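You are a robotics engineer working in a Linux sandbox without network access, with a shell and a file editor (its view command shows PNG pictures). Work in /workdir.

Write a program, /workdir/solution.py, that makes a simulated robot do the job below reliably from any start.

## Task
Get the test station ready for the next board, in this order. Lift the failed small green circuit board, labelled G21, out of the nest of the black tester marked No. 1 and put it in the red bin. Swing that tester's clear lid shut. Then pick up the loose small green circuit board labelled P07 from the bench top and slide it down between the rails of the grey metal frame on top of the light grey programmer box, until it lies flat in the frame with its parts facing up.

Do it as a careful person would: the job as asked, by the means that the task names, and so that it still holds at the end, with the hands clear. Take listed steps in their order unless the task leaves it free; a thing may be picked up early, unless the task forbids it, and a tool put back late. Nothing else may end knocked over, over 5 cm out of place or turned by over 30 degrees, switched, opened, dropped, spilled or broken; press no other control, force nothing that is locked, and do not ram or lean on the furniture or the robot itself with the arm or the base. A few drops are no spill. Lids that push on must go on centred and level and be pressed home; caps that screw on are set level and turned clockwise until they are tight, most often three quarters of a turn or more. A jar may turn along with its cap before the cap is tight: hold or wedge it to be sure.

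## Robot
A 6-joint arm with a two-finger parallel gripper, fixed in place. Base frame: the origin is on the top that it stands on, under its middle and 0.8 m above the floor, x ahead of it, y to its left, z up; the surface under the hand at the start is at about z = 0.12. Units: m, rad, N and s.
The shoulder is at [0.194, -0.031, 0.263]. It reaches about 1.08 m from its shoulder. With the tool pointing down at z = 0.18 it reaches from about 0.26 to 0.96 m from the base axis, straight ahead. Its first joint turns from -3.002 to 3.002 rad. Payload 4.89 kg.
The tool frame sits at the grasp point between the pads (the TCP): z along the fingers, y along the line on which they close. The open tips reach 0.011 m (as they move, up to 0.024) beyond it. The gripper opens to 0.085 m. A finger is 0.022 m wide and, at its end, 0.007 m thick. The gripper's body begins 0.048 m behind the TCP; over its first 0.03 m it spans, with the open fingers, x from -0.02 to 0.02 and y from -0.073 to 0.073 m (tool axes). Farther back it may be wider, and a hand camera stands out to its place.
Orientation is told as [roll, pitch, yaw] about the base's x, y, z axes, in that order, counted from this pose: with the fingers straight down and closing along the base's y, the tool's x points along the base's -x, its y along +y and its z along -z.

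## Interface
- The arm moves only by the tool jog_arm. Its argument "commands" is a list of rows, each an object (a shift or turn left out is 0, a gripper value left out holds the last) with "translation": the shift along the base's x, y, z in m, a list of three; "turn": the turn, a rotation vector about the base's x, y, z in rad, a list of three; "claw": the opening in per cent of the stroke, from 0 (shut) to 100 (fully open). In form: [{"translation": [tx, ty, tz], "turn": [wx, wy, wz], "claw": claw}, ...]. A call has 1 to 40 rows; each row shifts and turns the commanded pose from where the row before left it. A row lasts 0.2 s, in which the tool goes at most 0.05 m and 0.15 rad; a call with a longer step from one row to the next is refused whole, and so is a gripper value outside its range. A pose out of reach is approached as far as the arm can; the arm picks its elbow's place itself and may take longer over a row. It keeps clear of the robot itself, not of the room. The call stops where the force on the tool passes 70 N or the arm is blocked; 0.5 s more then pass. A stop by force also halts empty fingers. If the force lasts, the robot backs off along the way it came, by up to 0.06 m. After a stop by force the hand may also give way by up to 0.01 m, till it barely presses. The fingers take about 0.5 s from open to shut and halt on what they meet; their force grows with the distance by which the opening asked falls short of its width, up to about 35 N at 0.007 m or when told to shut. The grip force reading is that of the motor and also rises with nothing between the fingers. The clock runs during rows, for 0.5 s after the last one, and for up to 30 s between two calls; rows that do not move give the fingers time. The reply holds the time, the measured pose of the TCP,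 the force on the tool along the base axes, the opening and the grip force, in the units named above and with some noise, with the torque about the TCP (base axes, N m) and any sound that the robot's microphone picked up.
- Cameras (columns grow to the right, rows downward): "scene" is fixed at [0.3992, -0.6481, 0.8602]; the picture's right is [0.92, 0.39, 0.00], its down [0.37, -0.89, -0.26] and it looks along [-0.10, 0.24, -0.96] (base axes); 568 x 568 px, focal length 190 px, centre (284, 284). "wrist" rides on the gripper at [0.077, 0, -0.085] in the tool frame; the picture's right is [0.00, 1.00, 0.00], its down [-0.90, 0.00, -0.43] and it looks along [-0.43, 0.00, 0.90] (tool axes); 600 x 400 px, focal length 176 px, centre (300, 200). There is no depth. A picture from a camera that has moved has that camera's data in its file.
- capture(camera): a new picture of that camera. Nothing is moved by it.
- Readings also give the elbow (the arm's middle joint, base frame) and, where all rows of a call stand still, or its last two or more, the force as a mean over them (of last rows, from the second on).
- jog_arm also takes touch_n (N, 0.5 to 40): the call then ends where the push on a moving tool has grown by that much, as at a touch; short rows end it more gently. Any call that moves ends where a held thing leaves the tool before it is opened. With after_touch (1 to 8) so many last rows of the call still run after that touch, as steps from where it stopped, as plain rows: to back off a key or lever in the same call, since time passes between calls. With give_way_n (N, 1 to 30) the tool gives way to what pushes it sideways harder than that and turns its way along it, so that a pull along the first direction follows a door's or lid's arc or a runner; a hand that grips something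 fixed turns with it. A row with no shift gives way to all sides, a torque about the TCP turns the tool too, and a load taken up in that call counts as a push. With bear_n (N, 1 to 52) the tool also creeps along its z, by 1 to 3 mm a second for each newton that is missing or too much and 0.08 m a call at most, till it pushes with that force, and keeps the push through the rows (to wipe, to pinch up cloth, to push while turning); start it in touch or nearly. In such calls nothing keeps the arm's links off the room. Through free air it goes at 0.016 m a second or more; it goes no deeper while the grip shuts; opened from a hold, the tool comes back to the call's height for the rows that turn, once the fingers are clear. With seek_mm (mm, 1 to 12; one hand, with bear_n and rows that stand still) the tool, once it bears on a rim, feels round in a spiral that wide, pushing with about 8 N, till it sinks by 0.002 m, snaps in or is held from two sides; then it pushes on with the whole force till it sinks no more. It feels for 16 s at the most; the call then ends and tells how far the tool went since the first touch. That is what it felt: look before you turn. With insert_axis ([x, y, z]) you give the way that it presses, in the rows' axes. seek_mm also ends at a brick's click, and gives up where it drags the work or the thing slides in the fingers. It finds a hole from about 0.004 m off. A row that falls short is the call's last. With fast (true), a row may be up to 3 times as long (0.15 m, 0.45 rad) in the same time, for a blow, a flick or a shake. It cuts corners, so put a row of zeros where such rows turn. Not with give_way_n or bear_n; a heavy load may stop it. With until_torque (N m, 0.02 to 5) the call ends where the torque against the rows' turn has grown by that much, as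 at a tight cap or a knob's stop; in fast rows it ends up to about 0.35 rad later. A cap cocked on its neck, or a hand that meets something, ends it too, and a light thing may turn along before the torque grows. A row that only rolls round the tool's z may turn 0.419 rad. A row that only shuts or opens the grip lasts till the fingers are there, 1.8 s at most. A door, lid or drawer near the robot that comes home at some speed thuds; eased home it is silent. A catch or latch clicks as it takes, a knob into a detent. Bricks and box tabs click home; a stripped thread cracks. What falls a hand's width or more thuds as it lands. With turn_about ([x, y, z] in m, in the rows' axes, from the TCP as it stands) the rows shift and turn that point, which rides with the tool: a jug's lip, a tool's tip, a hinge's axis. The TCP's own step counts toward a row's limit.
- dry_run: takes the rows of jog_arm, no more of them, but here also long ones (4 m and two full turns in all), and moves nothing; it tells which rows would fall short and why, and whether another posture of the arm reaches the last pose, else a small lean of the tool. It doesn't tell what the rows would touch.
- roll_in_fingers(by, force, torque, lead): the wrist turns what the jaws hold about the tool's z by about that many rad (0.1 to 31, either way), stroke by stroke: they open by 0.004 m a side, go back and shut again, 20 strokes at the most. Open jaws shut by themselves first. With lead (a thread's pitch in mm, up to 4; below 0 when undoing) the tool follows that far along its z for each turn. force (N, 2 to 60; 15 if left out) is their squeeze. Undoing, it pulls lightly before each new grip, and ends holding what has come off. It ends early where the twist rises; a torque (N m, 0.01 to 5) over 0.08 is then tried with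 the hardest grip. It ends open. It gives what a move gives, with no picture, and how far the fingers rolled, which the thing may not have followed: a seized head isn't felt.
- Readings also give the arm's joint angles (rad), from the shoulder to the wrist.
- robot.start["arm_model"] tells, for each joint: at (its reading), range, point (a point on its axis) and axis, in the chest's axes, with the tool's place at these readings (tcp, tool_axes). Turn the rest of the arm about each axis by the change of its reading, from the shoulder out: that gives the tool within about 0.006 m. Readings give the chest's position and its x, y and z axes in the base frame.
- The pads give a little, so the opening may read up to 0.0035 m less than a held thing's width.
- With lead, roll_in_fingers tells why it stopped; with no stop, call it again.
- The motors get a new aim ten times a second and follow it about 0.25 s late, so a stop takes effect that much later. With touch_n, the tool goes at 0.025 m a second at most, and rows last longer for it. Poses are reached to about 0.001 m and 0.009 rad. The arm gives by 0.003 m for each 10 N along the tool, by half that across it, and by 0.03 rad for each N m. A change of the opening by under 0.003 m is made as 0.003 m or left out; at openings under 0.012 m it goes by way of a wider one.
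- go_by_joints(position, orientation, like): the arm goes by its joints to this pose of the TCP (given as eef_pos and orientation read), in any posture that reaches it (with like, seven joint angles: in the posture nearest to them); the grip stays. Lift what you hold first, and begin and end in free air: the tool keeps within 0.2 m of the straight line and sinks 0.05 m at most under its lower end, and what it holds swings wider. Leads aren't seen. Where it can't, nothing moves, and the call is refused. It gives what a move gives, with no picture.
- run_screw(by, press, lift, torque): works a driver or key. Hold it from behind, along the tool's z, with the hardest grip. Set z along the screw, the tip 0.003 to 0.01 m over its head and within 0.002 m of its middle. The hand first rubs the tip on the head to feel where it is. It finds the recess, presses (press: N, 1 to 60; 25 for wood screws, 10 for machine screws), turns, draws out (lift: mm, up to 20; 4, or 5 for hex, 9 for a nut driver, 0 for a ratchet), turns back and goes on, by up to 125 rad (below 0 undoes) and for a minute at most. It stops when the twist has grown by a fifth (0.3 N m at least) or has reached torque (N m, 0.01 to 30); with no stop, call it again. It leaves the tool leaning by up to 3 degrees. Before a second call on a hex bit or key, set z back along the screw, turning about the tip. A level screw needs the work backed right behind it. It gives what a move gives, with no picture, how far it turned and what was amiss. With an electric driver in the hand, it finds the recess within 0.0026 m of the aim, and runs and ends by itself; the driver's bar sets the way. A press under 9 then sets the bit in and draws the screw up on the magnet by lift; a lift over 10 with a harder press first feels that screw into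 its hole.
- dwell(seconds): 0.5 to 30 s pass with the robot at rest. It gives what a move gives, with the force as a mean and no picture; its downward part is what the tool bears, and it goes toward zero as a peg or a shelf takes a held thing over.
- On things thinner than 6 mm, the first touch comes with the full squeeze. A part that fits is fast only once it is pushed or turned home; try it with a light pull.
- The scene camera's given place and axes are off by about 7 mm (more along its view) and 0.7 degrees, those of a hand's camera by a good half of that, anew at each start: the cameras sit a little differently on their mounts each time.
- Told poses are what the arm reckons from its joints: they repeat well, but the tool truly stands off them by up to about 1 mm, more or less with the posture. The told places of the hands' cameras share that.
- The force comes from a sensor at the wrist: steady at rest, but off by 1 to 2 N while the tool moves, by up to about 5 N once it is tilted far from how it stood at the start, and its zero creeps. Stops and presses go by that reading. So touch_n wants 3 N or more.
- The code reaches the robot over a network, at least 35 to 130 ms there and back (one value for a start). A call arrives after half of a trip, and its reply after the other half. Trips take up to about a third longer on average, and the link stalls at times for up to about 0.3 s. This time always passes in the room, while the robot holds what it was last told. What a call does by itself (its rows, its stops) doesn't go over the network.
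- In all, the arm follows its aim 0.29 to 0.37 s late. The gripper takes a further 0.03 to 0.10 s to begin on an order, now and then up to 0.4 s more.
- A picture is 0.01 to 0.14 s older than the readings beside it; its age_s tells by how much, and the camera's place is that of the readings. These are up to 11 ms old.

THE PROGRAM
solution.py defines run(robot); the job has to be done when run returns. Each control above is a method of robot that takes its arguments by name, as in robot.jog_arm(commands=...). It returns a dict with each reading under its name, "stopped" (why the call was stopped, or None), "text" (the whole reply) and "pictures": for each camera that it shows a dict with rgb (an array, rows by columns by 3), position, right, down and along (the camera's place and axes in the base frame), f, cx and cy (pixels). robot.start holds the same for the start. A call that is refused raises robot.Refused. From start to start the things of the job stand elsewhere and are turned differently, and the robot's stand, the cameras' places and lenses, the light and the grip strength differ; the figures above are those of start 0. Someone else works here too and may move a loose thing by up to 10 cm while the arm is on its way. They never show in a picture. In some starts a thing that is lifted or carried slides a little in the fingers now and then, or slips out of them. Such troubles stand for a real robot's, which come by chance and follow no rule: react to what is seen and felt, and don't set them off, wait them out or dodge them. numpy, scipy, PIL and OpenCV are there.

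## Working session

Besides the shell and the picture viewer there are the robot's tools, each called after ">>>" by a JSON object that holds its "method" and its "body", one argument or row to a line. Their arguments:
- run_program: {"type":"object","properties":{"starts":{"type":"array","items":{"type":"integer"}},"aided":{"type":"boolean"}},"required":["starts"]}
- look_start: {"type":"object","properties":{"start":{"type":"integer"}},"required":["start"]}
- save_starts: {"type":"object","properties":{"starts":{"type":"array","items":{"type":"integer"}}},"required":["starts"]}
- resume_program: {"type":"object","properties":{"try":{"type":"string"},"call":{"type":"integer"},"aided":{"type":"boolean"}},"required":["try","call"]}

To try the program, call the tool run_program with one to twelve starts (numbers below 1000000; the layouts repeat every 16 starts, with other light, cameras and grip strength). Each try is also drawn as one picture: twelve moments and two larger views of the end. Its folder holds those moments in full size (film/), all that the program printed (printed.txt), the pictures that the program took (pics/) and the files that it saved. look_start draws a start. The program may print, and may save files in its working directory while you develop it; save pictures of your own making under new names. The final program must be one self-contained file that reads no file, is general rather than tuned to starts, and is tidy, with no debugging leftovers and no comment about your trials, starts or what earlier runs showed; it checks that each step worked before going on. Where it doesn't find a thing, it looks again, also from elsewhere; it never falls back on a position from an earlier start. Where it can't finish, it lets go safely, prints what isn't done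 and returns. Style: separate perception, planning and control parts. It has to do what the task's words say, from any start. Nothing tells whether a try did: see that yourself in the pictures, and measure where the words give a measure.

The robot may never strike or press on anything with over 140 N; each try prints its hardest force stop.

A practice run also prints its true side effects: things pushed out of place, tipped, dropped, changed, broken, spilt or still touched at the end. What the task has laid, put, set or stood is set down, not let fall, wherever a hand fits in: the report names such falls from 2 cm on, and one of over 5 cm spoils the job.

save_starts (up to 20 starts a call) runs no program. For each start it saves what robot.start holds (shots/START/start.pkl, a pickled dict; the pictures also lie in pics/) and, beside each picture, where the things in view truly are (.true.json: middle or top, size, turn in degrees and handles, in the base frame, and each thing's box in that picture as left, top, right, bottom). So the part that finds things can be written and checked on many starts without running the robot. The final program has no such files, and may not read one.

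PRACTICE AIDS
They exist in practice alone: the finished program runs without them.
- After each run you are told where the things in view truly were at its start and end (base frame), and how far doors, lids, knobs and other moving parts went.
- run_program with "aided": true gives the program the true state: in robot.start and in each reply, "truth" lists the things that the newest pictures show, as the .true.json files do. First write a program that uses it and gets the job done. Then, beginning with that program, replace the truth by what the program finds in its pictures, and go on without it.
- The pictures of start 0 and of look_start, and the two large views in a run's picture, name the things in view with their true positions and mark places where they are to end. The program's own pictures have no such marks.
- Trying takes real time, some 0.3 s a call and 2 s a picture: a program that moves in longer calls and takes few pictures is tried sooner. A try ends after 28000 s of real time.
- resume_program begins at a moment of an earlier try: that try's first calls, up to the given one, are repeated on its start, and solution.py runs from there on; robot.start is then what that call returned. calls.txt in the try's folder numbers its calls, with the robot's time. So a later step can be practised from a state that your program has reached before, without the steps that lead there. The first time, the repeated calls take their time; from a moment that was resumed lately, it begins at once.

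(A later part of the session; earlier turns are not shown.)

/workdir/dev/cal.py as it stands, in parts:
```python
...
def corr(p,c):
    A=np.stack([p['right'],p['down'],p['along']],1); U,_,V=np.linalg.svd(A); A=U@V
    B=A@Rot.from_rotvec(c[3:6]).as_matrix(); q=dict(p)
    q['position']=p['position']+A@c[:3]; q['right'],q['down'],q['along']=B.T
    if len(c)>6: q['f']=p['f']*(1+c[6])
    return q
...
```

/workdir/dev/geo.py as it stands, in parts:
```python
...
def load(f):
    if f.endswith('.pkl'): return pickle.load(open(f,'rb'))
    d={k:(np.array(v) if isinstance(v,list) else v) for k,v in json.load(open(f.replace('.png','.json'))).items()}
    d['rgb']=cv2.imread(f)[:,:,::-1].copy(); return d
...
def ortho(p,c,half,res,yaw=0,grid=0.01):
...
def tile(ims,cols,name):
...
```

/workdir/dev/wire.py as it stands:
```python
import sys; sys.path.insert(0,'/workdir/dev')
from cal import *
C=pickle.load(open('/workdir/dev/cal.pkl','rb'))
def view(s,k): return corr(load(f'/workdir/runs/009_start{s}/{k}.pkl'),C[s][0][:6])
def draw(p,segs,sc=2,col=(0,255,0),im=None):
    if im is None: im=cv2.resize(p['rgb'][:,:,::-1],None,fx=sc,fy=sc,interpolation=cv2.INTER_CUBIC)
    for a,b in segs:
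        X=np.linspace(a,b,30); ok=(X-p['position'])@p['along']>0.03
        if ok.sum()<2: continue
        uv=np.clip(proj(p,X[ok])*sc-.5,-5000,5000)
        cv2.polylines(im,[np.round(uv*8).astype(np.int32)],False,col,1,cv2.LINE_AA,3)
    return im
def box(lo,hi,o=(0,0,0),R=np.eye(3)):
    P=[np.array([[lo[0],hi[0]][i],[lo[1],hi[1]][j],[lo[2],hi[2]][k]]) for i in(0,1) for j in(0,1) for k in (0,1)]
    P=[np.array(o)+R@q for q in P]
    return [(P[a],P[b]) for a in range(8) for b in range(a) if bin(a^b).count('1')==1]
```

View /workdir/view/a.png

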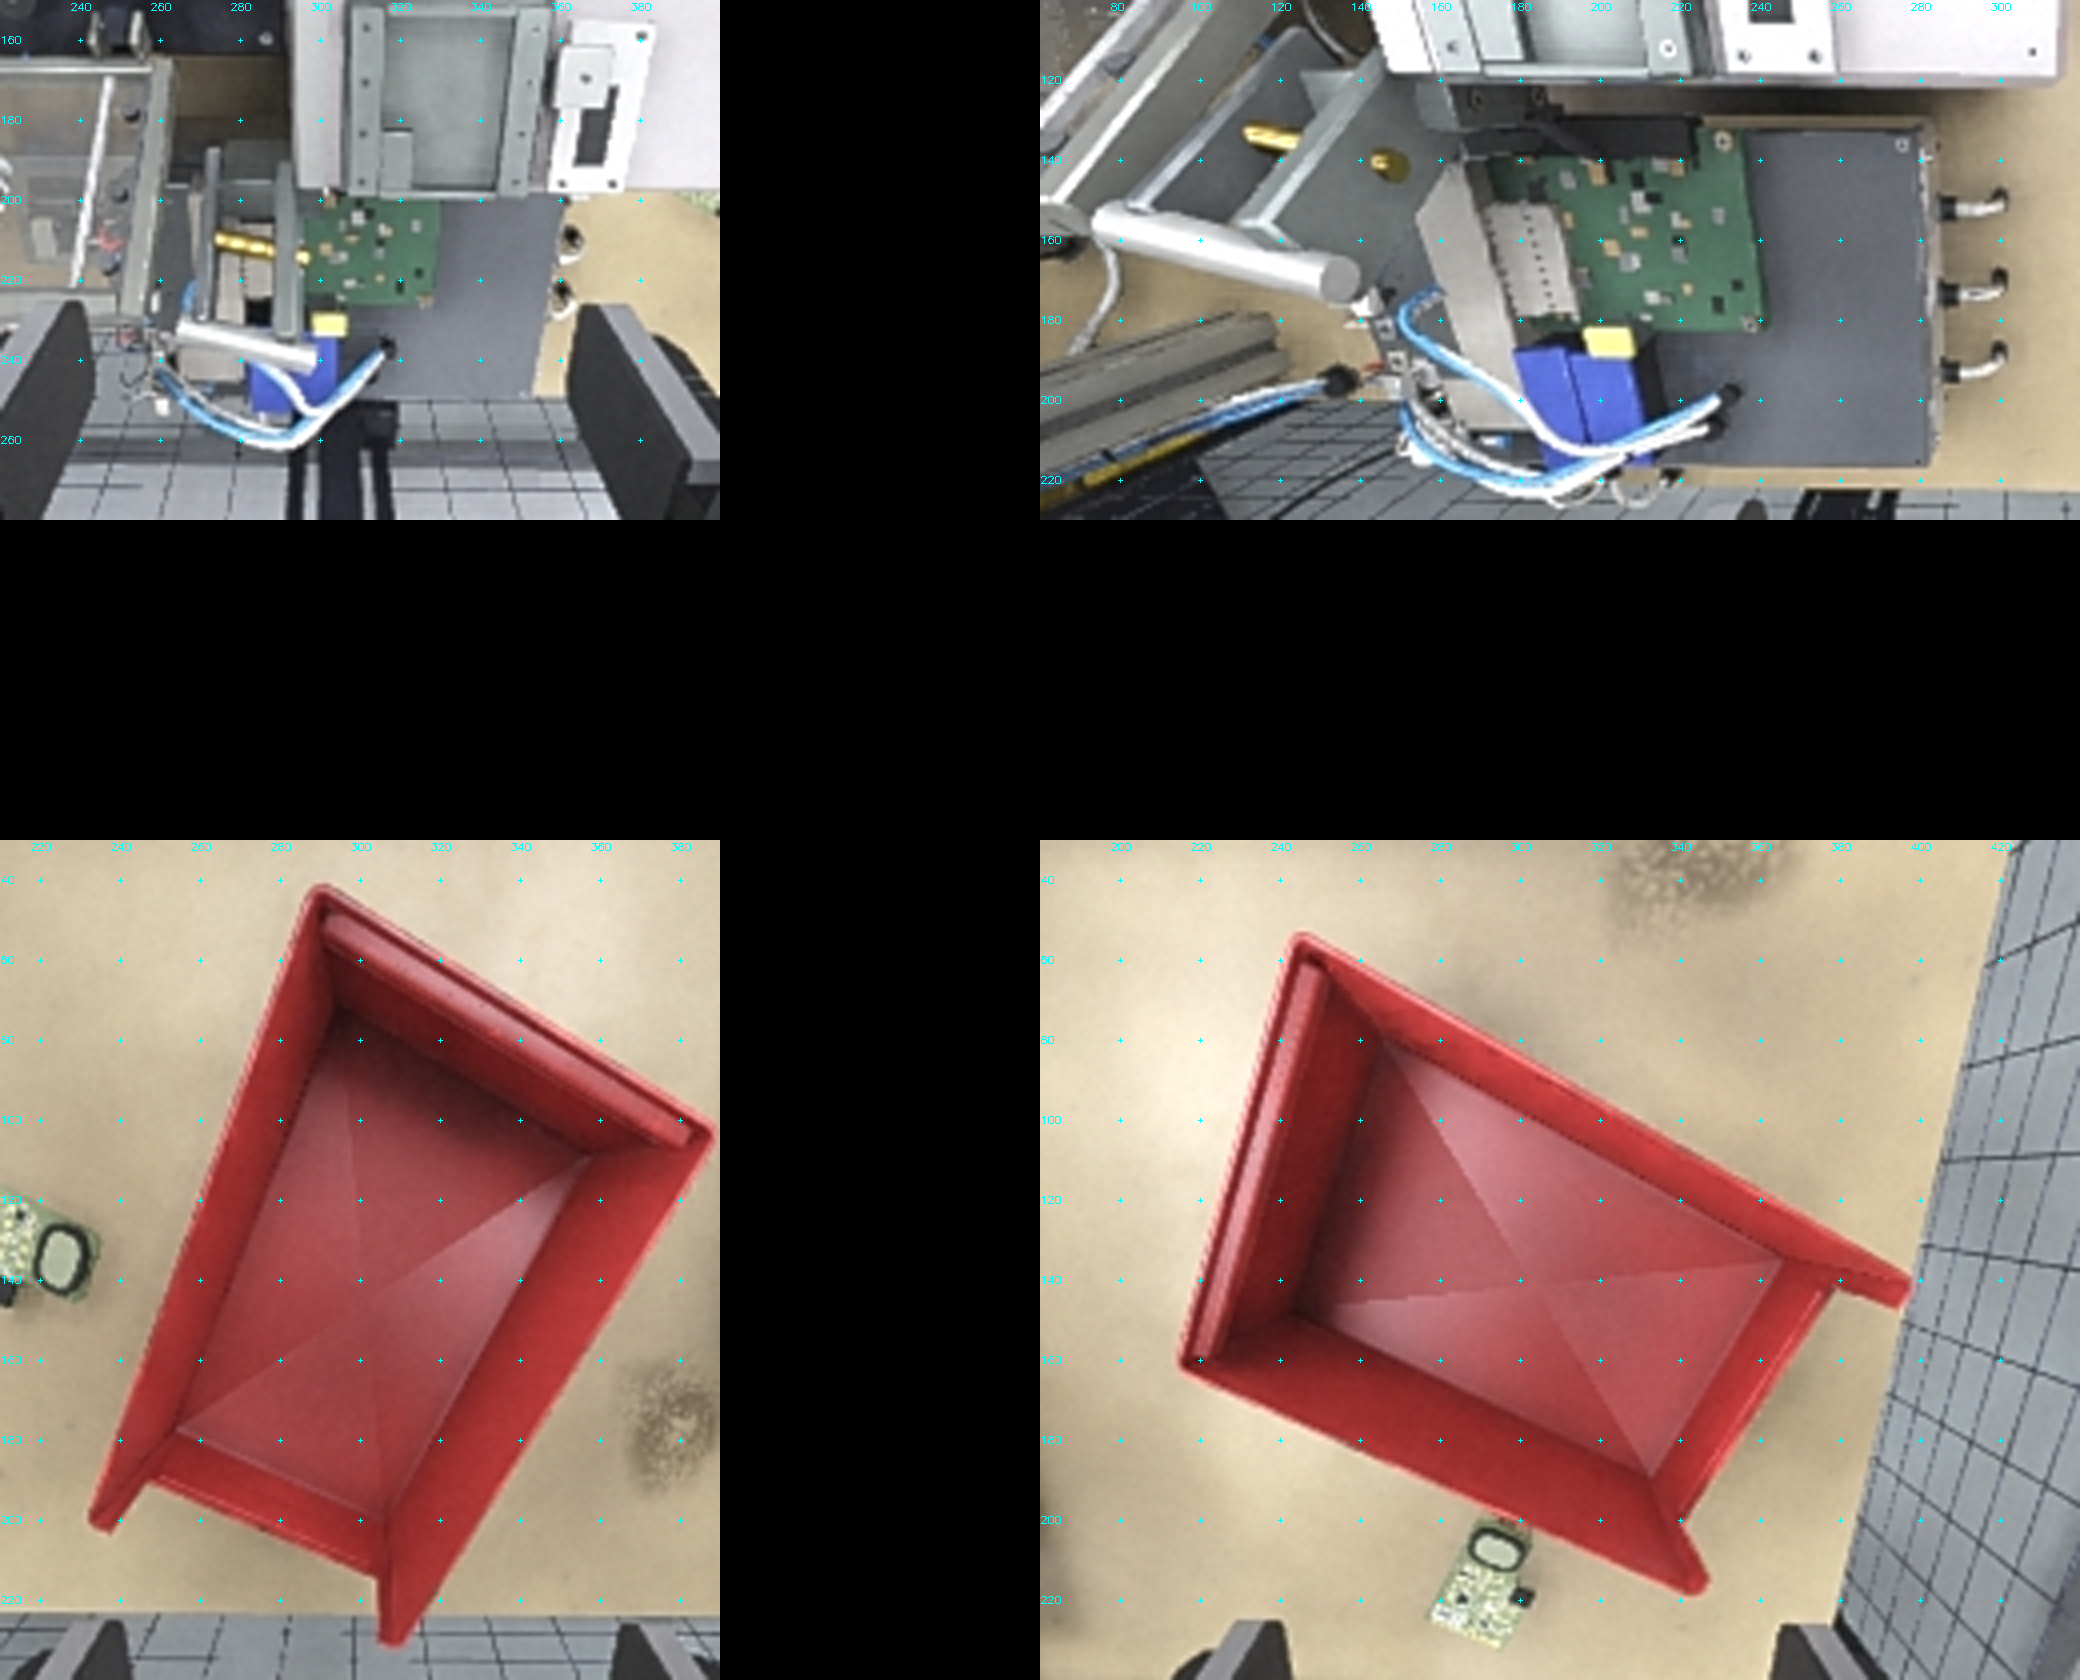

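```bash
cd /workdir; cat > /tmp/x.py <<'E'
import sys; sys.path.insert(0,'/workdir/dev')
from wire import *
v0,v1,b0,b1=[view(0,k) for k in 'v0 v1 b0 b1'.split()]; F=C[0][1]*[1,1,0]
for n,a,b in (('lever -y',(264.5,232),(74,155)),('lever +y',(298.5,239),(135,170)),('yellow',(302,231),(202,185)),('ibox corner',(353,249),(282,216)),('cable',(290,261),(185,222))):
    X,e=tri([(v0,*a),(v1,*b)]); print(n,X-F,e)
R=Rot.from_euler('z',64,degrees=True).as_matrix(); c=np.array([0.461,0.007,0])
for n,a,b in (('back rim1',(290,40.5),(215,162)),('back rim2',(388.5,102),(245,53)),('front top1',(232,200),(344,219)),('front top2',(308,232),(398,140)),('floor b1',(293,74),(243,149)),('floor b2',(358,109),(266,81)),('floor f1',(253.5,177),(333,189)),('floor f2',(306,200),(366,135)),('lip1',(247,190.5),(340,201)),('lip2',(304,215),(379,143)),('ledge',(292,54),(226,159))):
    X,e=tri([(b0,*a),(b1,*b)]); print(n,(X-c)@R,e)
E
python /tmp/x.py
```

```text
lever -y [ 0.0902 -0.1262  0.2691] [array([-0.3,  0.8]), array([ 0.8, -1. ])]
lever +y [ 0.1105 -0.0626  0.2623] [array([-0.3,  0.7]), array([ 0.6, -0.9])]
yellow [ 0.1798 -0.0544  0.1355] [array([-0. ,  0.1]), array([ 0.1, -0.1])]
ibox corner [0.2785 0.1112 0.0922] [array([-0.1,  0.3]), array([ 0.2, -0.3])]
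cable [ 0.2498 -0.0859  0.1758] [array([ 0.1, -0.2]), array([-0.1,  0.2])]
back rim1 [-0.0765  0.1164  0.1219] [array([-0.4,  0.5]), array([-0.4, -0.3])]
back rim2 [0.0724 0.1213 0.1105] [array([ 0.1, -0.1]), array([0.1, 0.2])]
front top1 [-0.0757 -0.1187  0.1169] [array([ 0.1, -0.1]), array([0.1, 0.1])]
front top2 [ 0.0748 -0.1209  0.1104] [array([ 0.7, -0.6]), array([0.7, 0.9])]
floor b1 [-0.0707  0.106   0.0147] [array([ 0.7, -0.7]), array([0.6, 0.6])]
floor b2 [0.0625 0.1096 0.0133] [array([-0.4,  0.4]), array([-0.4, -0.4])]
floor f1 [-0.0703 -0.1157 -0.0116] [array([ 0.3, -0.2]), array([0.2, 0.3])]
floor f2 [ 0.0681 -0.1125 -0.0082] [array([ 0., -0.]), array([0., 0.])]
lip1 [-0.0633 -0.113   0.0716] [array([ 0.3, -0.3]), array([0.2, 0.3])]
lip2 [ 0.0621 -0.1144  0.0681] [array([-0.,  0.]), array([-0., -0.])]
ledge [-0.0724  0.1096  0.1006] [array([-0.8,  1.1]), array([-0.8, -0.6])]
```

```bash
cd /workdir; cat > /tmp/x.py <<'E'
import sys; sys.path.insert(0,'/workdir/dev')
from wire import *
ims=[]
p=corr(load('runs/010_start0/q3.pkl'),C[0][0][:6])
for z in (0.0043,):
    ims.append(ortho(p,[0.4355,-0.1767,z],0.05,0.0001,yaw=-26,grid=0.005))
p=corr(load('runs/010_start0/q10.pkl'),C[0][0][:6])
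ims.append(ortho(p,[C[0][1][0],C[0][1][1],0.2083],0.05,0.0001,yaw=-90,grid=0.005))
tile(ims,2,'a')
E
python /tmp/x.py
```

```text
(no output)
```

View /workdir/view/a.png

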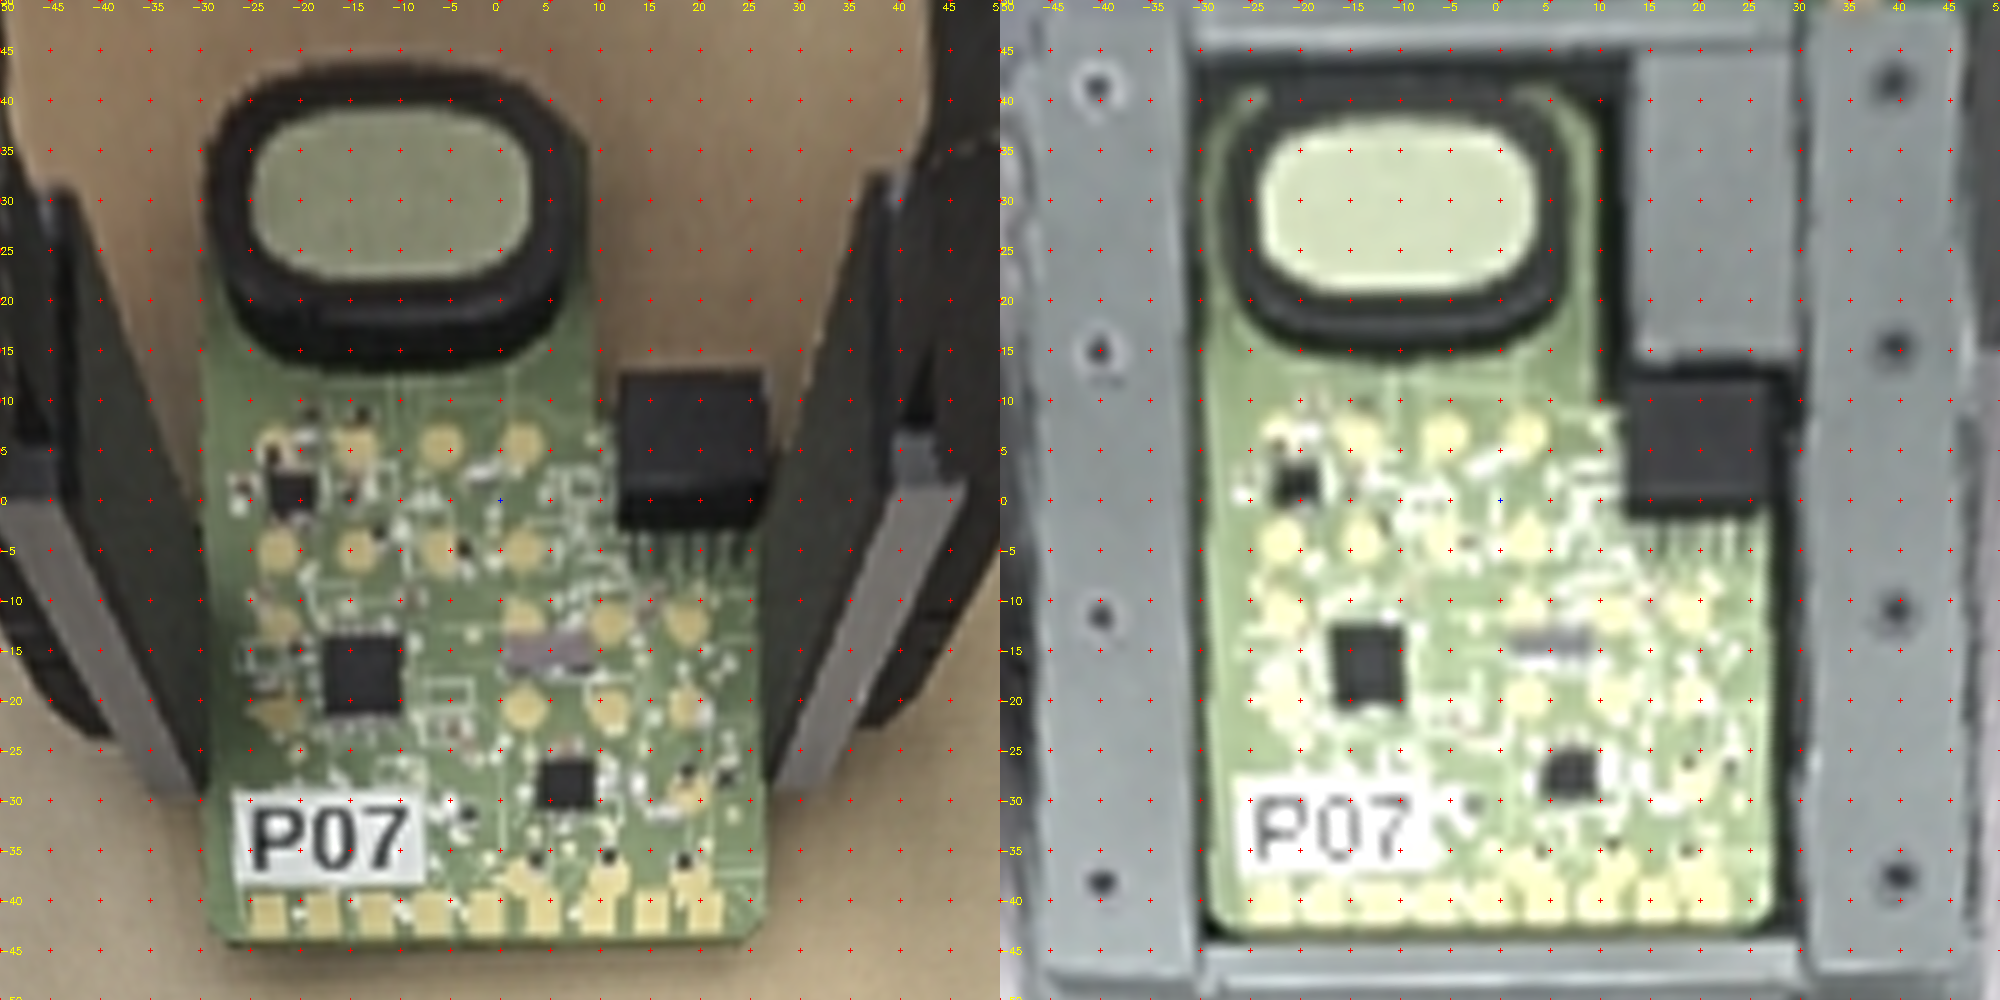

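```bash
mkdir -p /workdir/src; cd /workdir; cat > src/1_head.py <<'E'
"""Get the test station ready: board G21 into the red bin, the tester's lid shut, board P07 into the programmer.

Parts: geometry, models of the things, perception, planning, control and the job.
Units are m and rad, except in the drawings of the models (mm) and where a name says degrees.
"""
from dataclasses import dataclass
from itertools import product

import cv2
import numpy as np
from scipy.optimize import least_squares, minimize
from scipy.spatial.transform import Rotation
from scipy.special import ndtr

MM = 0.001
DEG = np.pi / 180


class Trouble(Exception):
    """A step cannot be finished."""


# ---------------------------------------------------------------------------------------------------------------------
# Geometry
# ---------------------------------------------------------------------------------------------------------------------

def turn(axis, angle):
    return Rotation.from_euler(axis, angle).as_matrix()


def wrap(angle):
    return (angle + np.pi) % (2 * np.pi) - np.pi


class Pose:
    """A place p and the axes R (columns) of a frame."""

    def __init__(self, p=(0, 0, 0), R=np.eye(3)):
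        self.p, self.R = np.array(p, float), np.array(R, float)

    def __matmul__(self, other):
        return Pose(self.apply(other.p), self.R @ other.R)

    def inverse(self):
        return Pose(-self.p @ self.R, self.R.T)

    def apply(self, points):
        return np.asarray(points) @ self.R.T + self.p

    def local(self, points):
        return (np.asarray(points) - self.p) @ self.R

    def shifted(self, shift):
        return Pose(self.p + shift, self.R)

    def raised(self, height):
        return self.shifted((0, 0, height))

    def at_height(self, z):
        return self.raised(z - self.p[2])

    def nudged(self, step):
        """This pose after a shift (step[:3]) and a turn (step[3:]) in its own axes."""
        return self @ Pose(step[:3], Rotation.from_rotvec(step[3:]).as_matrix())

    def way_to(self, other):
        """The shift and the rotation vector, in the outer axes, that lead to the other pose."""
        return other.p - self.p, Rotation.from_matrix(other.R @ self.R.T).as_rotvec()

    def near(self, other, distance, angle):
        shift, rotation = self.way_to(other)
        return np.linalg.norm(shift) <= distance and np.linalg.norm(rotation) <= angle

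    @property
    def yaw(self):
        return np.arctan2(-self.R[0, 1], self.R[1, 1])

    @property
    def tilt(self):
        return np.arccos(np.clip(self.R[2, 2], -1, 1))


def level(x, y, z, yaw=0.0):
    return Pose((x, y, z), turn("z", yaw))


TOOL_DOWN = np.diag([-1.0, 1.0, -1.0])


def tool_pose(p, yaw=0.0, lean=0.0):
    """The tool pointing down; a positive lean about the closing line lifts the camera's side."""
    return Pose(p, turn("z", yaw) @ TOOL_DOWN @ turn("y", lean))


E
cat > src/2_models.py <<'E'
# ---------------------------------------------------------------------------------------------------------------------
# Models of the things
# ---------------------------------------------------------------------------------------------------------------------

@dataclass
class Drawing:
    """What the top of a thing looks like, in its own axes and in mm."""
    extent: tuple   # x from, x to, y from, y to
    height: float   # of the main face
    ground: tuple   # its colour
    shapes: list    # x, y, width, length, corner radius, colour
    marks: list     # x, y, z, width, length of the patches that fix the pose

    def paint(self, x, y, blur):
        picture = np.full(x.shape + (3,), self.ground, float)
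        for cx, cy, width, length, radius, colour in self.shapes:
            dx, dy = abs(x - cx) - width / 2 + radius, abs(y - cy) - length / 2 + radius
            outside = np.hypot(np.maximum(dx, 0), np.maximum(dy, 0)) + np.minimum(np.maximum(dx, dy), 0) - radius
            picture += ndtr(-outside / blur)[..., None] * (colour - picture)
        return picture.astype(np.float32)


def dots(places, size, colour):
    return [(x, y, size, size, size / 2, colour) for x, y, *_ in places]


BLACK, GREY, WHITE = (40, 40, 42), (135, 143, 143), (235, 235, 238)
GREEN, PALE_GREEN, GOLD, YELLOW = (125, 155, 105), (185, 200, 160), (225, 210, 140), (225, 205, 80)

# A board: origin under its middle, y toward the speaker.
BOARD_WIDTH = 0.056
BOARD_PADS = [*product((-20.7, -12.6, -4.3, 3.8), (7.4, -3.3)), *product((-20.7,), (-10.6, -19.3)),
              *product((3.8, 12.3, 20.3), (-10.6, -19.3, -36.1)), (20.3, -27.6)]
BOARD = Drawing(
    extent=(-28, 28, -42, 42), height=4.3, ground=GREEN,
    shapes=[*dots(BOARD_PADS, 4.2, GOLD), *[(5.5 * k, -39.4, 3.3, 3.7, 0, GOLD) for k in range(-4, 5)],
            (-15.5, -32.1, 19, 9, 0, WHITE), (-15.5, -32.1, 15, 5.5, 0, (180, 180, 180)),
            (-12.2, -16.0, 7.8, 7.8, 0, BLACK), (8.1, -26.9, 5.3, 4.8, 0, BLACK), (-19.1, 2.2, 4.3, 3.8, 0, BLACK),
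            (6.4, -13.6, 9, 3.6, 0, GREY), (19.9, 4.5, 14.2, 11.5, 0, BLACK),
            (-8.8, 26.2, 33.5, 23.5, 10.5, BLACK), (-8.8, 26.2, 26.6, 16.5, 7.2, PALE_GREEN)],
    marks=[(-8.8, 26.2, 9.3, 30, 20), (-12.2, -16, 4.8, 14, 14), (8.1, -26.9, 4.8, 11, 11), (-19.1, 2.2, 4.8, 10, 14),
           (-15.5, -32.1, 4.3, 23, 13), (12.3, -37, 4.3, 26, 9), (16.3, -15, 4.3, 16, 16), (-0.3, 2, 4.3, 16, 18)])
BOARD_LABEL = (-15.4, -32.1, 4.3, 16.2, 6.6)
BOARD_CORNERS = np.array([(x, y, z) for x, y in ((-28, -42), (28, -42), (28, 10), (10, 42), (-28, 42))
                          for z in (0, 10)]) * MM

# The programmer: origin on the bench under the middle of the frame.
PROGRAMMER_SCREWS = [*product((-39, -13, 13, 39), (-39, 39), (212,)), *product((-59,), (-18, 12, 37, 72), (200,)),
                     (-71, 87, 200), (-83, 87, 200), (-71, 100, 200), (39, 169, 200),
                     (-35, 90, 209), (41, 90, 209), (41, 64, 209)]
PROGRAMMER = Drawing(
    extent=(-160, 46, -66, 174), height=208, ground=WHITE,
    shapes=[(0, 0, 96, 94, 0, GREY), (10, 76, 44, 18, 0, BLACK), *dots(PROGRAMMER_SCREWS, 3, BLACK)],
    marks=[(*screw, 8, 8) for screw in PROGRAMMER_SCREWS])
SEAT = level(0, 0, 0.204, -np.pi / 2)   # of a board that lies in the frame
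RAIL_TOP = 0.212

# The tester: origin on the bench under the middle of the nest.
TESTER_SCREWS = [*product((-32, 48), (90.4, -79.7), (131.5,)), *product((96.4,), (28.7, -51.2), (125,))]
TESTER = Drawing(
    extent=(-160, 125, -148, 181), height=122, ground=BLACK,
    shapes=[(-162, 16, 100, 340, 0, (170, 170, 170)), (-103, 13, 14, 70, 0, YELLOW), (-75, 152, 40, 27, 0, WHITE),
            (-21, -134, 26, 30, 0, WHITE), *dots(TESTER_SCREWS, 5, WHITE)],
    marks=[*[(*screw, 12, 12) for screw in TESTER_SCREWS], (-103, 13, 121, 16, 86), (-75, 152, 121, 52, 39)])
NEST = level(0, 0, 0.142, np.pi)        # of a board that lies in the nest
LID_HINGE = np.array([0.111, 0, 0.145])
LID_OPEN = 128 * DEG
HANDLE_RADIUS, HANDLE_WHEN_SHUT, HANDLE_THICKNESS = 0.169, 158.2 * DEG, 0.008

# The bin: origin under its middle, the low front toward -y.
BIN_HALF_WIDTH, BIN_HALF_LENGTH, BIN_HEIGHT, BIN_FRONT, BIN_FLOOR, BIN_WALL = 0.075, 0.1175, 0.125, 0.065, 0.004, 0.007


E
cat > src/3_perception.py <<'E'
# ---------------------------------------------------------------------------------------------------------------------
# Perception
# ---------------------------------------------------------------------------------------------------------------------

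ON_A_TOP = np.array([0.02, 0.02, 1e-5, 1e-5, 1e-5, 0.2])      # how far a pose may be from its guess
ANY_WAY = np.array([0.02, 0.02, 0.02, 0.3, 0.3, 0.3])
MOUNT_PLAY = np.array([0.004, 0.004, 0.007, 0.008, 0.008, 0.008])
MARK_NOISE = 0.3    # px
HAND_FROM_ROW = 218  # the fingers hide the wrist picture below this row


class View:
    """A wrist picture and the camera's pose, corrected by the error of its mount."""

    def __init__(self, picture, mount):
        self.rgb = np.asarray(picture["rgb"], np.float32)
        f, cx, cy = picture["f"], picture["cx"] - 0.5, picture["cy"] - 0.5
        self.lens = np.array([[f, 0, cx], [0, f, cy], [0, 0, 1]])
        axes = np.column_stack([picture["right"], picture["down"], picture["along"]])
        self.told = Pose(picture["position"], Rotation.from_matrix(axes).as_matrix())
        self.camera = self.told.nudged(mount)

    def project(self, points, camera=None):
        rays = (camera or self.camera).local(points) @ self.lens.T
        return rays[..., :2] / np.maximum(rays[..., 2:], 0.01)

    def on_plane(self, pixel, z):
        ray = self.camera.R @ np.linalg.solve(self.lens, [*pixel, 1])
        return self.camera.p + ray * (z - self.camera.p[2]) / ray[2]

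    def shows(self, point):
        u, v = self.project(point)
        return 5 < u < self.rgb.shape[1] - 5 and 5 < v < 0.75 * self.rgb.shape[0]

    def pixel_size(self, point):
        return max(self.camera.local(point)[2], 0.05) / self.lens[0, 0]

    def rectify(self, plane, xs, ys):
        """The picture on the grid xs by ys (evenly spaced) of a pose's x-y plane."""
        seen = self.camera.inverse() @ plane
        grid = np.column_stack([seen.R[:, 0] * (xs[1] - xs[0]), seen.R[:, 1] * (ys[1] - ys[0]),
                                seen.apply((xs[0], ys[0], 0))])
        return cv2.warpPerspective(self.rgb, self.lens @ grid, (len(xs), len(ys)), borderValue=GREY,
                                   flags=cv2.INTER_LINEAR | cv2.WARP_INVERSE_MAP)


def centred_grid(size, step, extra=0):
    half = int(size / step / 2) + extra
    return np.arange(-half, half + 1) * step


class Patch:
    """A part of a drawing, painted as sharp as a camera with the given pixel size would show it."""

    def __init__(self, drawing, x, y, z, width, length, step, pixel):
        self.middle, self.size, self.step = np.array([x, y, z]) * MM, (width * MM, length * MM), step
        xs, ys = (centred_grid(size, step) / MM for size in self.size)
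        self.picture = drawing.paint(*np.meshgrid(x + xs, y + ys), 0.7 * pixel / MM)

    def match(self, view, pose, radius):
        """The best likeness within a radius of where the pose puts the patch, and the shift to it."""
        extra = int(radius / self.step) + 1
        seen = view.rectify(pose @ Pose(self.middle), *(centred_grid(size, self.step, extra) for size in self.size))
        likeness = cv2.matchTemplate(seen, self.picture, cv2.TM_CCOEFF_NORMED)
        row, column = np.unravel_index(likeness.argmax(), likeness.shape)
        if not (0 < row < 2 * extra and 0 < column < 2 * extra):
            return 0.0, np.zeros(3)
        across, along = likeness[row, column - 1:column + 2], likeness[row - 1:row + 2, column]
        fine = [(a - c) / min(2 * (a - 2 * b + c), -1e-9) for a, b, c in (across, along)]
        shift = np.array([column + fine[0] - extra, row + fine[1] - extra, 0]) * self.step
        return float(likeness[row, column]), pose.R @ shift


def search(view, drawing, guess, radius, span=np.pi, step=6 * DEG):
    """The likeness and pose of a drawing's best match in the plane of the guess, within a radius and a span of yaw."""
    x0, x1, y0, y1 = drawing.extent
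    pixel = view.pixel_size(guess.apply((0, 0, drawing.height * MM)))
    whole = Patch(drawing, (x0 + x1) / 2, (y0 + y1) / 2, drawing.height, x1 - x0, y1 - y0, pixel, 1.5 * pixel)
    found = []
    for yaw in centred_grid(2 * span, step):
        pose = guess @ level(0, 0, 0, yaw)
        likeness, shift = whole.match(view, pose, radius)
        found.append((likeness, pose.shifted(shift)))
    return max(found, key=lambda item: item[0])


@dataclass
class Sighting:
    """A thing's pose, with the marks (own axes) that were found and their pixels."""
    pose: Pose
    view: View
    points: np.ndarray
    pixels: np.ndarray

    def misses(self, pose, camera=None):
        return (self.view.project(pose.apply(self.points), camera) - self.pixels) / MARK_NOISE


def robust_fit(misses, spread):
    """The step that best explains the misses, each of its parts being about as large as its spread at most."""
    fit = least_squares(lambda x: np.concatenate([misses(x * spread).ravel(), 0.3 * x]), np.zeros(len(spread)),
                        loss="cauchy", f_scale=1.5)
    return fit.x * spread


def sight(view, drawing, pose, spread, radii=(0.005, 0.002), least=5):
    """Refine a pose on the drawing's marks; None if too few of them agree."""
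    guess = pose
    for radius in radii:
        points, pixels = [], []
        for mark in drawing.marks:
            place = pose.apply(np.array(mark[:3]) * MM)
            if view.shows(place):
                pixel = view.pixel_size(place)
                patch = Patch(drawing, *mark, pixel / 3, pixel)
                likeness, shift = patch.match(view, pose, radius)
                if likeness > 0.45:
                    points.append(patch.middle)
                    pixels.append(view.project(place + shift))
        if len(points) < least:
            return None
        seen = Sighting(pose, view, np.array(points), np.array(pixels))
        pose = guess.nudged(robust_fit(lambda step: seen.misses(guess.nudged(step)), spread))
    agree = np.linalg.norm(seen.misses(pose), axis=1) < 3
    return Sighting(pose, view, seen.points[agree], seen.pixels[agree]) if agree.sum() >= least else None


def calibrate(sightings, guess):
    """The error of the camera's mount and the pose of a standing thing, from sightings at different tool poses."""
    def misses(step):
        return np.concatenate([s.misses(guess.nudged(step[6:]), s.view.told.nudged(step[:6])) for s in sightings])

    step = robust_fit(misses, np.concatenate([MOUNT_PLAY, ON_A_TOP]))
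    if np.median(abs(misses(step))) > 1.5:
        raise Trouble("the views of the programmer do not agree")
    return step[:6], guess.nudged(step[6:])


def read_label(view, board, names):
    """The one of the names that a board's label looks most like."""
    x, y, z, width, length = np.array(BOARD_LABEL) * MM
    step = 0.2 * MM
    seen = view.rectify(board @ Pose((x, y, z)), centred_grid(width, step, 4), -centred_grid(length, step, 4))
    blur = 0.6 * view.pixel_size(board.p) / step

    def likeness(name):
        ink = cv2.putText(np.zeros((120, 260), np.uint8), name, (10, 100), cv2.FONT_HERSHEY_SIMPLEX, 3.5, 255, 14)
        left, top, w, h = cv2.boundingRect(ink)
        ink = cv2.resize(ink[top:top + h, left:left + w], (int(width / step), int(length / step)))
        ink = cv2.GaussianBlur(ink.astype(np.float32), (0, 0), blur, borderType=cv2.BORDER_CONSTANT)
        return cv2.matchTemplate(seen.mean(axis=2), -ink, cv2.TM_CCOEFF_NORMED).max()

    return max(names, key=likeness)


def bin_faces():
    w, n, h = BIN_HALF_WIDTH, BIN_HALF_LENGTH, BIN_HEIGHT
    foot = np.array([(-w, -n, 0), (w, -n, 0), (w, n, 0), (-w, n, 0)]) * (0.94, 0.97, 1)
    rim = np.array([(-w, -n, h), (w, -n, h), (w, n, h), (-w, n, h)])
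    front = foot[:2] + (rim[:2] - foot[:2]) * BIN_FRONT / h
    return np.array([foot, [foot[0], foot[1], front[1], front[0]],
                     *[[foot[i], foot[j], rim[j], rim[i]] for i, j in ((1, 2), (2, 3), (3, 0))]])


def find_bin(view, rows=HAND_FROM_ROW):
    """The pose at which the bin's outline best covers the largest red patch of the picture; None if there is none."""
    red, green, blue = cv2.split(view.rgb[:rows])
    mask = ((red > 1.3 * np.maximum(green, blue) + 12) & (green < 1.25 * blue + 10)).astype(np.uint8)
    contours, _ = cv2.findContours(cv2.morphologyEx(mask, cv2.MORPH_OPEN, np.ones((3, 3))), cv2.RETR_EXTERNAL,
                                   cv2.CHAIN_APPROX_NONE)
    patch = max(contours, key=cv2.contourArea, default=None)
    if patch is None or cv2.contourArea(patch) < 1500:
        return None
    mask = cv2.drawContours(np.zeros_like(mask), [patch], 0, 255, cv2.FILLED)
    faces = bin_faces()

    def mismatch(x):
        drawn = np.zeros_like(mask)
        for face in view.project(level(x[0], x[1], 0, x[2]).apply(faces)):
            cv2.fillConvexPoly(drawn, np.round(16 * face).astype(np.int32), 255, cv2.LINE_8, 4)
        return cv2.countNonZero(drawn ^ mask) / cv2.countNonZero(mask)

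    def improve(x, size):
        simplex = np.vstack([x, x + np.diag([size, size, 10 * size])])
        return minimize(mismatch, x, method="Nelder-Mead", options=dict(initial_simplex=simplex, xatol=size / 20))

    middle = view.on_plane(np.argwhere(mask).mean(axis=0)[::-1], 0.7 * BIN_HEIGHT)
    fits = [improve(np.array([middle[0], middle[1], yaw]), 0.03) for yaw in np.arange(8) * np.pi / 4]
    best = improve(min(fits, key=lambda fit: fit.fun).x, 0.004)
    return level(best.x[0], best.x[1], 0, best.x[2]) if best.fun < 0.12 else None


E
cat > /tmp/t1.py <<'E'
import sys,pickle,time
exec(''.join(open(f'/workdir/src/{n}.py').read() for n in ('1_head','2_models','3_perception')))
np.set_printoptions(precision=4,suppress=True,linewidth=200)
def L(s,k,m=np.zeros(6)): 
    p=pickle.load(open(f'/workdir/runs/009_start{s}/{k}.pkl','rb')); v=View(p,m); v.truth=p['truth']; return v
def sp(P): return f'{P.p} yaw {P.yaw/DEG:.1f} tilt {P.tilt/DEG:.1f}'
for s in (0,1,5,6):
    t=time.time(); v=L(s,'v0')
    l,F=search(v,PROGRAMMER,level(0.25,-0.5,0),0.2); l2,T=search(v,TESTER,level(0.15,-0.7,0),0.2)
    print(s,'prog',round(l,2),sp(F),'tester',round(l2,2),sp(T),time.time()-t)
    S=[]
    for k in ('f1','f2','f3'):
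        v=L(s,k); l,G=search(v,PROGRAMMER,F,0.03,6*DEG,2*DEG); q=sight(v,PROGRAMMER,G,ANY_WAY*[1,1,1,.05,.05,1],(0.007,0.004,0.002)); 
        print('  ',k,round(l,2),q and (len(q.points),sp(q.pose))); 
        if q: S.append(q)
    m,F=calibrate(S,F); print('  cal',m*1000,sp(F),time.time()-t)
    for k in ('t0','t4','v0'):
        v=L(s,k,m); l,G=search(v,TESTER,T,0.03,6*DEG,2*DEG); q=sight(v,TESTER,G,ON_A_TOP,least=4); print('  ',k,round(l,2),q and (len(q.points),sp(q.pose)))
    for k in ('t0','t1','t2','t3'):
        v=L(s,k,m); l,G=search(v,BOARD,T@NEST,0.03); q=sight(v,BOARD,G,ANY_WAY,least=4); print('  ',k,round(l,2),q and (len(q.points),sp(q.pose),read_label(v,q.pose,('G21','P07'))))
    print('  truth',[(t['centre'],t['yaw']) for t in L(s,'p1').truth if t['name'] in('circuit board','reject bin')])
    for k in ('v1','v2','p0','p1'):
        v=L(s,k,m); l,G=search(v,BOARD,level(0.4,-0.1,0),0.3,step=8*DEG); q=sight(v,BOARD,G,ON_A_TOP,least=4); print('  ',k,round(l,2),sp(G),q and (len(q.points),sp(q.pose),read_label(v,q.pose,('G21','P07'))))
    for k in ('v1','v2','b0','b1'):
        t=time.time(); B=find_bin(L(s,k,m)); print('  ',k,B and sp(B),round(time.time()-t,2))
E
python /tmp/t1.py
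```

```text
0 prog 0.79 [ 0.2957 -0.4632  0.    ] yaw -0.0 tilt 0.0 tester 0.65 [ 0.1619 -0.7218  0.    ] yaw -0.0 tilt 0.0 1.6246216297149658
   f1 0.55 (16, '[ 0.2982 -0.4592 -0.0051] yaw -0.2 tilt 0.5')
   f2 0.48 (16, '[ 0.3034 -0.4621 -0.0049] yaw -0.2 tilt 0.6')
   f3 0.51 (16, '[ 0.3    -0.4673 -0.0046] yaw -0.2 tilt 0.4')
  cal [-1.3448  1.8755 -4.2876 -2.9086 -6.3826 -2.0919] [ 0.299  -0.4634  0.    ] yaw -0.2 tilt 0.0 2.347970724105835
   t0 0.67 (7, '[ 0.1629 -0.7297  0.    ] yaw -0.3 tilt 0.0')
   t4 0.74 (6, '[ 0.1627 -0.7296  0.    ] yaw -0.2 tilt 0.0')
   v0 0.65 (6, '[ 0.1625 -0.7292  0.    ] yaw -0.3 tilt 0.0')
   t0 0.66 (7, '[ 0.1617 -0.7287  0.145 ] yaw 179.1 tilt 5.0', 'G21')
   t1 0.59 (8, '[ 0.1617 -0.729   0.1433] yaw 179.1 tilt 2.7', 'G21')
   t2 0.55 (8, '[ 0.1618 -0.7289  0.1429] yaw 179.1 tilt 2.2', 'G21')
   t3 0.64 (8, '[ 0.1615 -0.7294  0.1423] yaw 179.7 tilt 1.4', 'G21')
  truth [([0.164, -0.728, 0.147], 180.0), ([0.461, 0.007, 0.063], 64.0), ([0.436, -0.177, 0.005], -26.0)]
   v1 0.76 [ 0.4369 -0.177   0.    ] yaw -24.0 tilt 0.0 (7, '[ 0.436  -0.1777 -0.    ] yaw -26.4 tilt 0.0', 'P07')
   v2 0.79 [ 0.4356 -0.1781  0.    ] yaw -24.0 tilt 0.0 (8, '[ 0.4346 -0.1774 -0.    ] yaw -26.6 tilt 0.0', 'P07')
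   p0 0.79 [ 0.4356 -0.1789  0.    ] yaw -24.0 tilt 0.0 (8, '[ 0.435 -0.179  0.   ] yaw -26.5 tilt 0.0', 'P07')
   p1 0.77 [ 0.4358 -0.1775  0.    ] yaw -24.0 tilt 0.0 (8, '[ 0.4349 -0.1782  0.    ] yaw -26.5 tilt 0.0', 'P07')
   v1 [0.4634 0.0074 0.    ] yaw 64.6 tilt 0.0 0.05
   v2 [0.4611 0.0049 0.    ] yaw 64.2 tilt 0.0 0.06
   b0 [0.4619 0.0056 0.    ] yaw 64.2 tilt 0.0 0.06
   b1 [0.4617 0.0042 0.    ] yaw 64.0 tilt 0.0 0.06
1 prog 0.66 [ 0.1998 -0.5153  0.    ] yaw -0.0 tilt 0.0 tester 0.58 [ 0.2347 -0.5505  0.    ] yaw -30.0 tilt 0.0 1.0080254077911377
   f1 0.66 (17, '[ 0.1973 -0.5157  0.0036] yaw 0.0 tilt 0.6')
   f2 0.59 (15, '[ 0.1981 -0.5063  0.0038] yaw -0.0 tilt 0.7')
   f3 0.56 (15, '[ 0.2085 -0.5074  0.0041] yaw 0.0 tilt 0.8')
  cal [  2.4159  -0.1836   4.8222 -11.156    3.0026   8.2882] [ 0.2026 -0.5124  0.    ] yaw -0.4 tilt 0.0 1.5711193084716797
   t0 0.0 None
   t4 0.44 None
   v0 0.58 None
   t0 0.18 None
   t1 0.0 None
   t2 0.0 None
   t3 0.43 None
  truth [([0.064, -0.778, 0.147], 180.0), ([0.455, -0.003, 0.063], -38.0), ([0.305, -0.236, 0.005], -87.0)]
   v1 0.67 [ 0.3089 -0.235   0.    ] yaw -88.0 tilt 0.0 (6, '[ 0.3084 -0.2353  0.    ] yaw -88.2 tilt 0.0', 'P07')
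   v2 0.75 [ 0.3073 -0.2353  0.    ] yaw -88.0 tilt 0.0 (6, '[ 0.3073 -0.2343  0.    ] yaw -87.9 tilt 0.0', 'P07')
   p0 0.82 [ 0.3072 -0.2375  0.    ] yaw -88.0 tilt 0.0 (8, '[ 0.3069 -0.2371 -0.    ] yaw -87.9 tilt 0.0', 'P07')
   p1 0.77 [ 0.3079 -0.2362  0.    ] yaw -88.0 tilt 0.0 (8, '[ 0.3072 -0.2361  0.    ] yaw -88.0 tilt 0.0', 'P07')
   v1 [ 0.463  -0.0002  0.    ] yaw -38.3 tilt 0.0 0.06
   v2 [ 0.4579 -0.0032  0.    ] yaw -38.2 tilt 0.0 0.05
   b0 [ 0.4576 -0.0038  0.    ] yaw -37.9 tilt 0.0 0.06
   b1 [ 0.4572 -0.0046  0.    ] yaw -37.9 tilt 0.0 0.06
5 prog 0.72 [ 0.2498 -0.4582  0.    ] yaw -0.0 tilt 0.0 tester 0.71 [ 0.1145 -0.7238  0.    ] yaw -0.0 tilt 0.0 1.070380449295044
   f1 0.74 (17, '[ 0.2508 -0.4573  0.0022] yaw 0.1 tilt 0.3')
   f2 0.72 (15, '[ 0.2538 -0.4588  0.0024] yaw 0.1 tilt 0.3')
   f3 0.57 (15, '[ 0.2526 -0.4625  0.0025] yaw 0.1 tilt 0.3')
  cal [-2.1811 -1.4188  2.248  -4.0546  0.806  -3.5132] [ 0.2512 -0.4603  0.    ] yaw 0.3 tilt 0.0 1.645064115524292
   t0 0.67 (7, '[ 0.1155 -0.7268  0.    ] yaw 0.2 tilt 0.0')
   t4 0.72 (6, '[ 0.1159 -0.7263  0.    ] yaw 0.4 tilt 0.0')
   v0 0.71 (6, '[ 0.1175 -0.7263  0.    ] yaw 0.3 tilt 0.0')
   t0 0.65 (8, '[ 0.1146 -0.7264  0.1439] yaw 179.9 tilt 2.2', 'G21')
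   t1 0.59 (8, '[ 0.1142 -0.7261  0.1431] yaw 179.7 tilt 2.1', 'G21')
   t2 0.53 (8, '[ 0.1141 -0.726   0.1429] yaw 179.7 tilt 1.6', 'G21')
   t3 0.64 (8, '[ 0.1139 -0.7265  0.1432] yaw -179.7 tilt 1.6', 'G21')
  truth [([0.114, -0.728, 0.147], 180.0), ([0.505, 0.144, 0.063], -11.0), ([0.378, -0.146, 0.005], 153.0)]
   v1 0.76 [ 0.3784 -0.1431  0.    ] yaw 152.0 tilt 0.0 (8, '[ 0.3785 -0.1438  0.    ] yaw 153.2 tilt 0.0', 'P07')
   v2 0.77 [ 0.3797 -0.1441  0.    ] yaw 152.0 tilt 0.0 (8, '[ 0.3798 -0.1437  0.    ] yaw 153.0 tilt 0.0', 'P07')
   p0 0.77 [ 0.378  -0.1452  0.    ] yaw 152.0 tilt 0.0 (8, '[ 0.3781 -0.1447  0.    ] yaw 152.7 tilt 0.0', 'P07')
   p1 0.8 [ 0.3782 -0.1444  0.    ] yaw 152.0 tilt 0.0 (8, '[ 0.3781 -0.1441  0.    ] yaw 152.8 tilt 0.0', 'P07')
   v1 [0.5026 0.15   0.    ] yaw -10.6 tilt 0.0 0.06
   v2 [0.5072 0.1497 0.    ] yaw -10.2 tilt 0.0 0.06
   b0 [0.5047 0.1454 0.    ] yaw -10.3 tilt 0.0 0.07
   b1 [0.5049 0.1446 0.    ] yaw -10.1 tilt 0.0 0.07
6 prog 0.77 [ 0.2494 -0.5059  0.    ] yaw -0.0 tilt 0.0 tester 0.58 [ 0.1096 -0.7839  0.    ] yaw -0.0 tilt 0.0 1.2637224197387695
   f1 0.69 None
   f2 0.66 None
   f3 0.65 NoneTraceback (most recent call last):
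  File "/tmp/t1.py", line 16, in <module>
    m,F=calibrate(S,F); print('  cal',m*1000,sp(F),time.time()-t)
        ~~~~~~~~~^^^^^
  File "<string>", line 300, in calibrate
  File "<string>", line 268, in robust_fit
    return func(*args, **kwargs)
    vector_fun = VectorFunction(
        fun_wrapped,
    ...<6 lines>...
        workers=workers
    )
    self._update_fun()
    ~~~~~~~~~~~~~~~~^^
    self.f = self.fun_wrapped(xp_copy(self.x))
             ~~~~~~~~~~~~~~~~^^^^^^^^^^^^^^^^^
    return np.atleast_1d(self.fun(x))
                         ~~~~~~~~^^^
    return self.f(x, *self.args, **self.kwargs)
           ~~~~~~^^^^^^^^^^^^^^^^^^^^^^^^^^^^^^
  File "<string>", line 268, in <lambda>
  File "<string>", line 298, in misses
ValueError: need at least one array to concatenate
```

```bash
cd /workdir; python - <<'E'
import pickle,numpy as np
np.set_printoptions(precision=4,suppress=True,linewidth=200)
for s in (0,3,7):
    d=pickle.load(open(f'shots/{s}/start.pkl','rb'))
    if s==0:
        print(d.keys()); 
        m=d['arm_model']
        print(m if not isinstance(m,dict) else '\n'.join(f'{k}: {v}' for k,v in m.items()))
    print(s,d['eef_pos'],d['chest position'],d['joint angles'],d['elbow'])
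E
cat > /tmp/x.py <<'E'
import sys; sys.path.insert(0,'/workdir/dev')
from wire import *
v0,f2,t4=[view(0,k) for k in 'v0 f2 f3'.split()]; F=C[0][1]*[1,1,0]
tile([ortho(v,F+[-.13,.13,.2],0.06,0.0003,grid=0.02) for v in (v0,f2,t4)],3,'a')
print([v['position']-F for v in (v0,f2,t4)])
E
python /tmp/x.py
```

```text
dict_keys(['stopped', 'text', 'time', 'eef_pos', 'orientation', 'force', 'moment', 'opening', 'gripper_force', 'joint angles', 'elbow', 'chest position', 'chest axes', 'pictures', 'arm_model'])
at: [-1.80135, -0.07278, 0.0, 1.37497, 1.30271, 1.57045, -1.80031]
range: [[-2.96706, 2.96706], [-1.65806, 1.95477], [0.0, 0.0], [0.03491, 2.86234], [-1.15192, 4.76475], [-2.96706, 2.96706], [-3.05433, 3.05433]]
point: [[0.06, 0.0, 0.0], [0.1943, -0.0315, 0.0], [0.1943, -0.0315, 0.0], [0.0739, 0.0285, 0.4239], [-0.0125, -0.3395, 0.5279], [0.1111, -0.3685, 0.5279], [0.0883, -0.4659, 0.428]]
axis: [[0.0, 0.0, 1.0], [0.9735, -0.2285, 0.0], [0.0, 0.0, 0.0], [0.9735, -0.2285, 0.0], [-0.9735, 0.2285, 0.0], [0.2285, 0.9735, -0.0005], [0.0002, -0.0006, -1.0]]
slides: [False, False, False, False, False, False, False]
tcp: [0.0883, -0.466, 0.2859]
tool_axes: [[-1.0, 0.0011, -0.0002], [0.0011, 1.0, -0.0006], [0.0002, -0.0006, -1.0]]
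0 [0.0882, -0.4659, 0.549] [0.0001, -0.0002, 0.2629] [-1.801, -0.073, 0.0, 1.375, 1.302, 1.571, -1.799] [0.0739, 0.0281, 0.6869]
3 [0.2883, -0.4807, 0.4735] [-0.0, 0.0001, 0.2629] [-1.381, 0.058, 0.0, 1.44, 1.497, 1.573, -1.381] [0.071, -0.0231, 0.687]
7 [-0.0943, -0.7701, 0.424] [-0.0, -0.0002, 0.263] [-1.939, 0.763, 0.0, 0.56, 1.325, 1.571, -1.939] [-0.0399, -0.2771, 0.5701]
[array([-0.1061, -0.0584,  0.5402]), array([-0.0001,  0.0567,  0.3898]), array([0.0165, 0.0021, 0.3712])]
```

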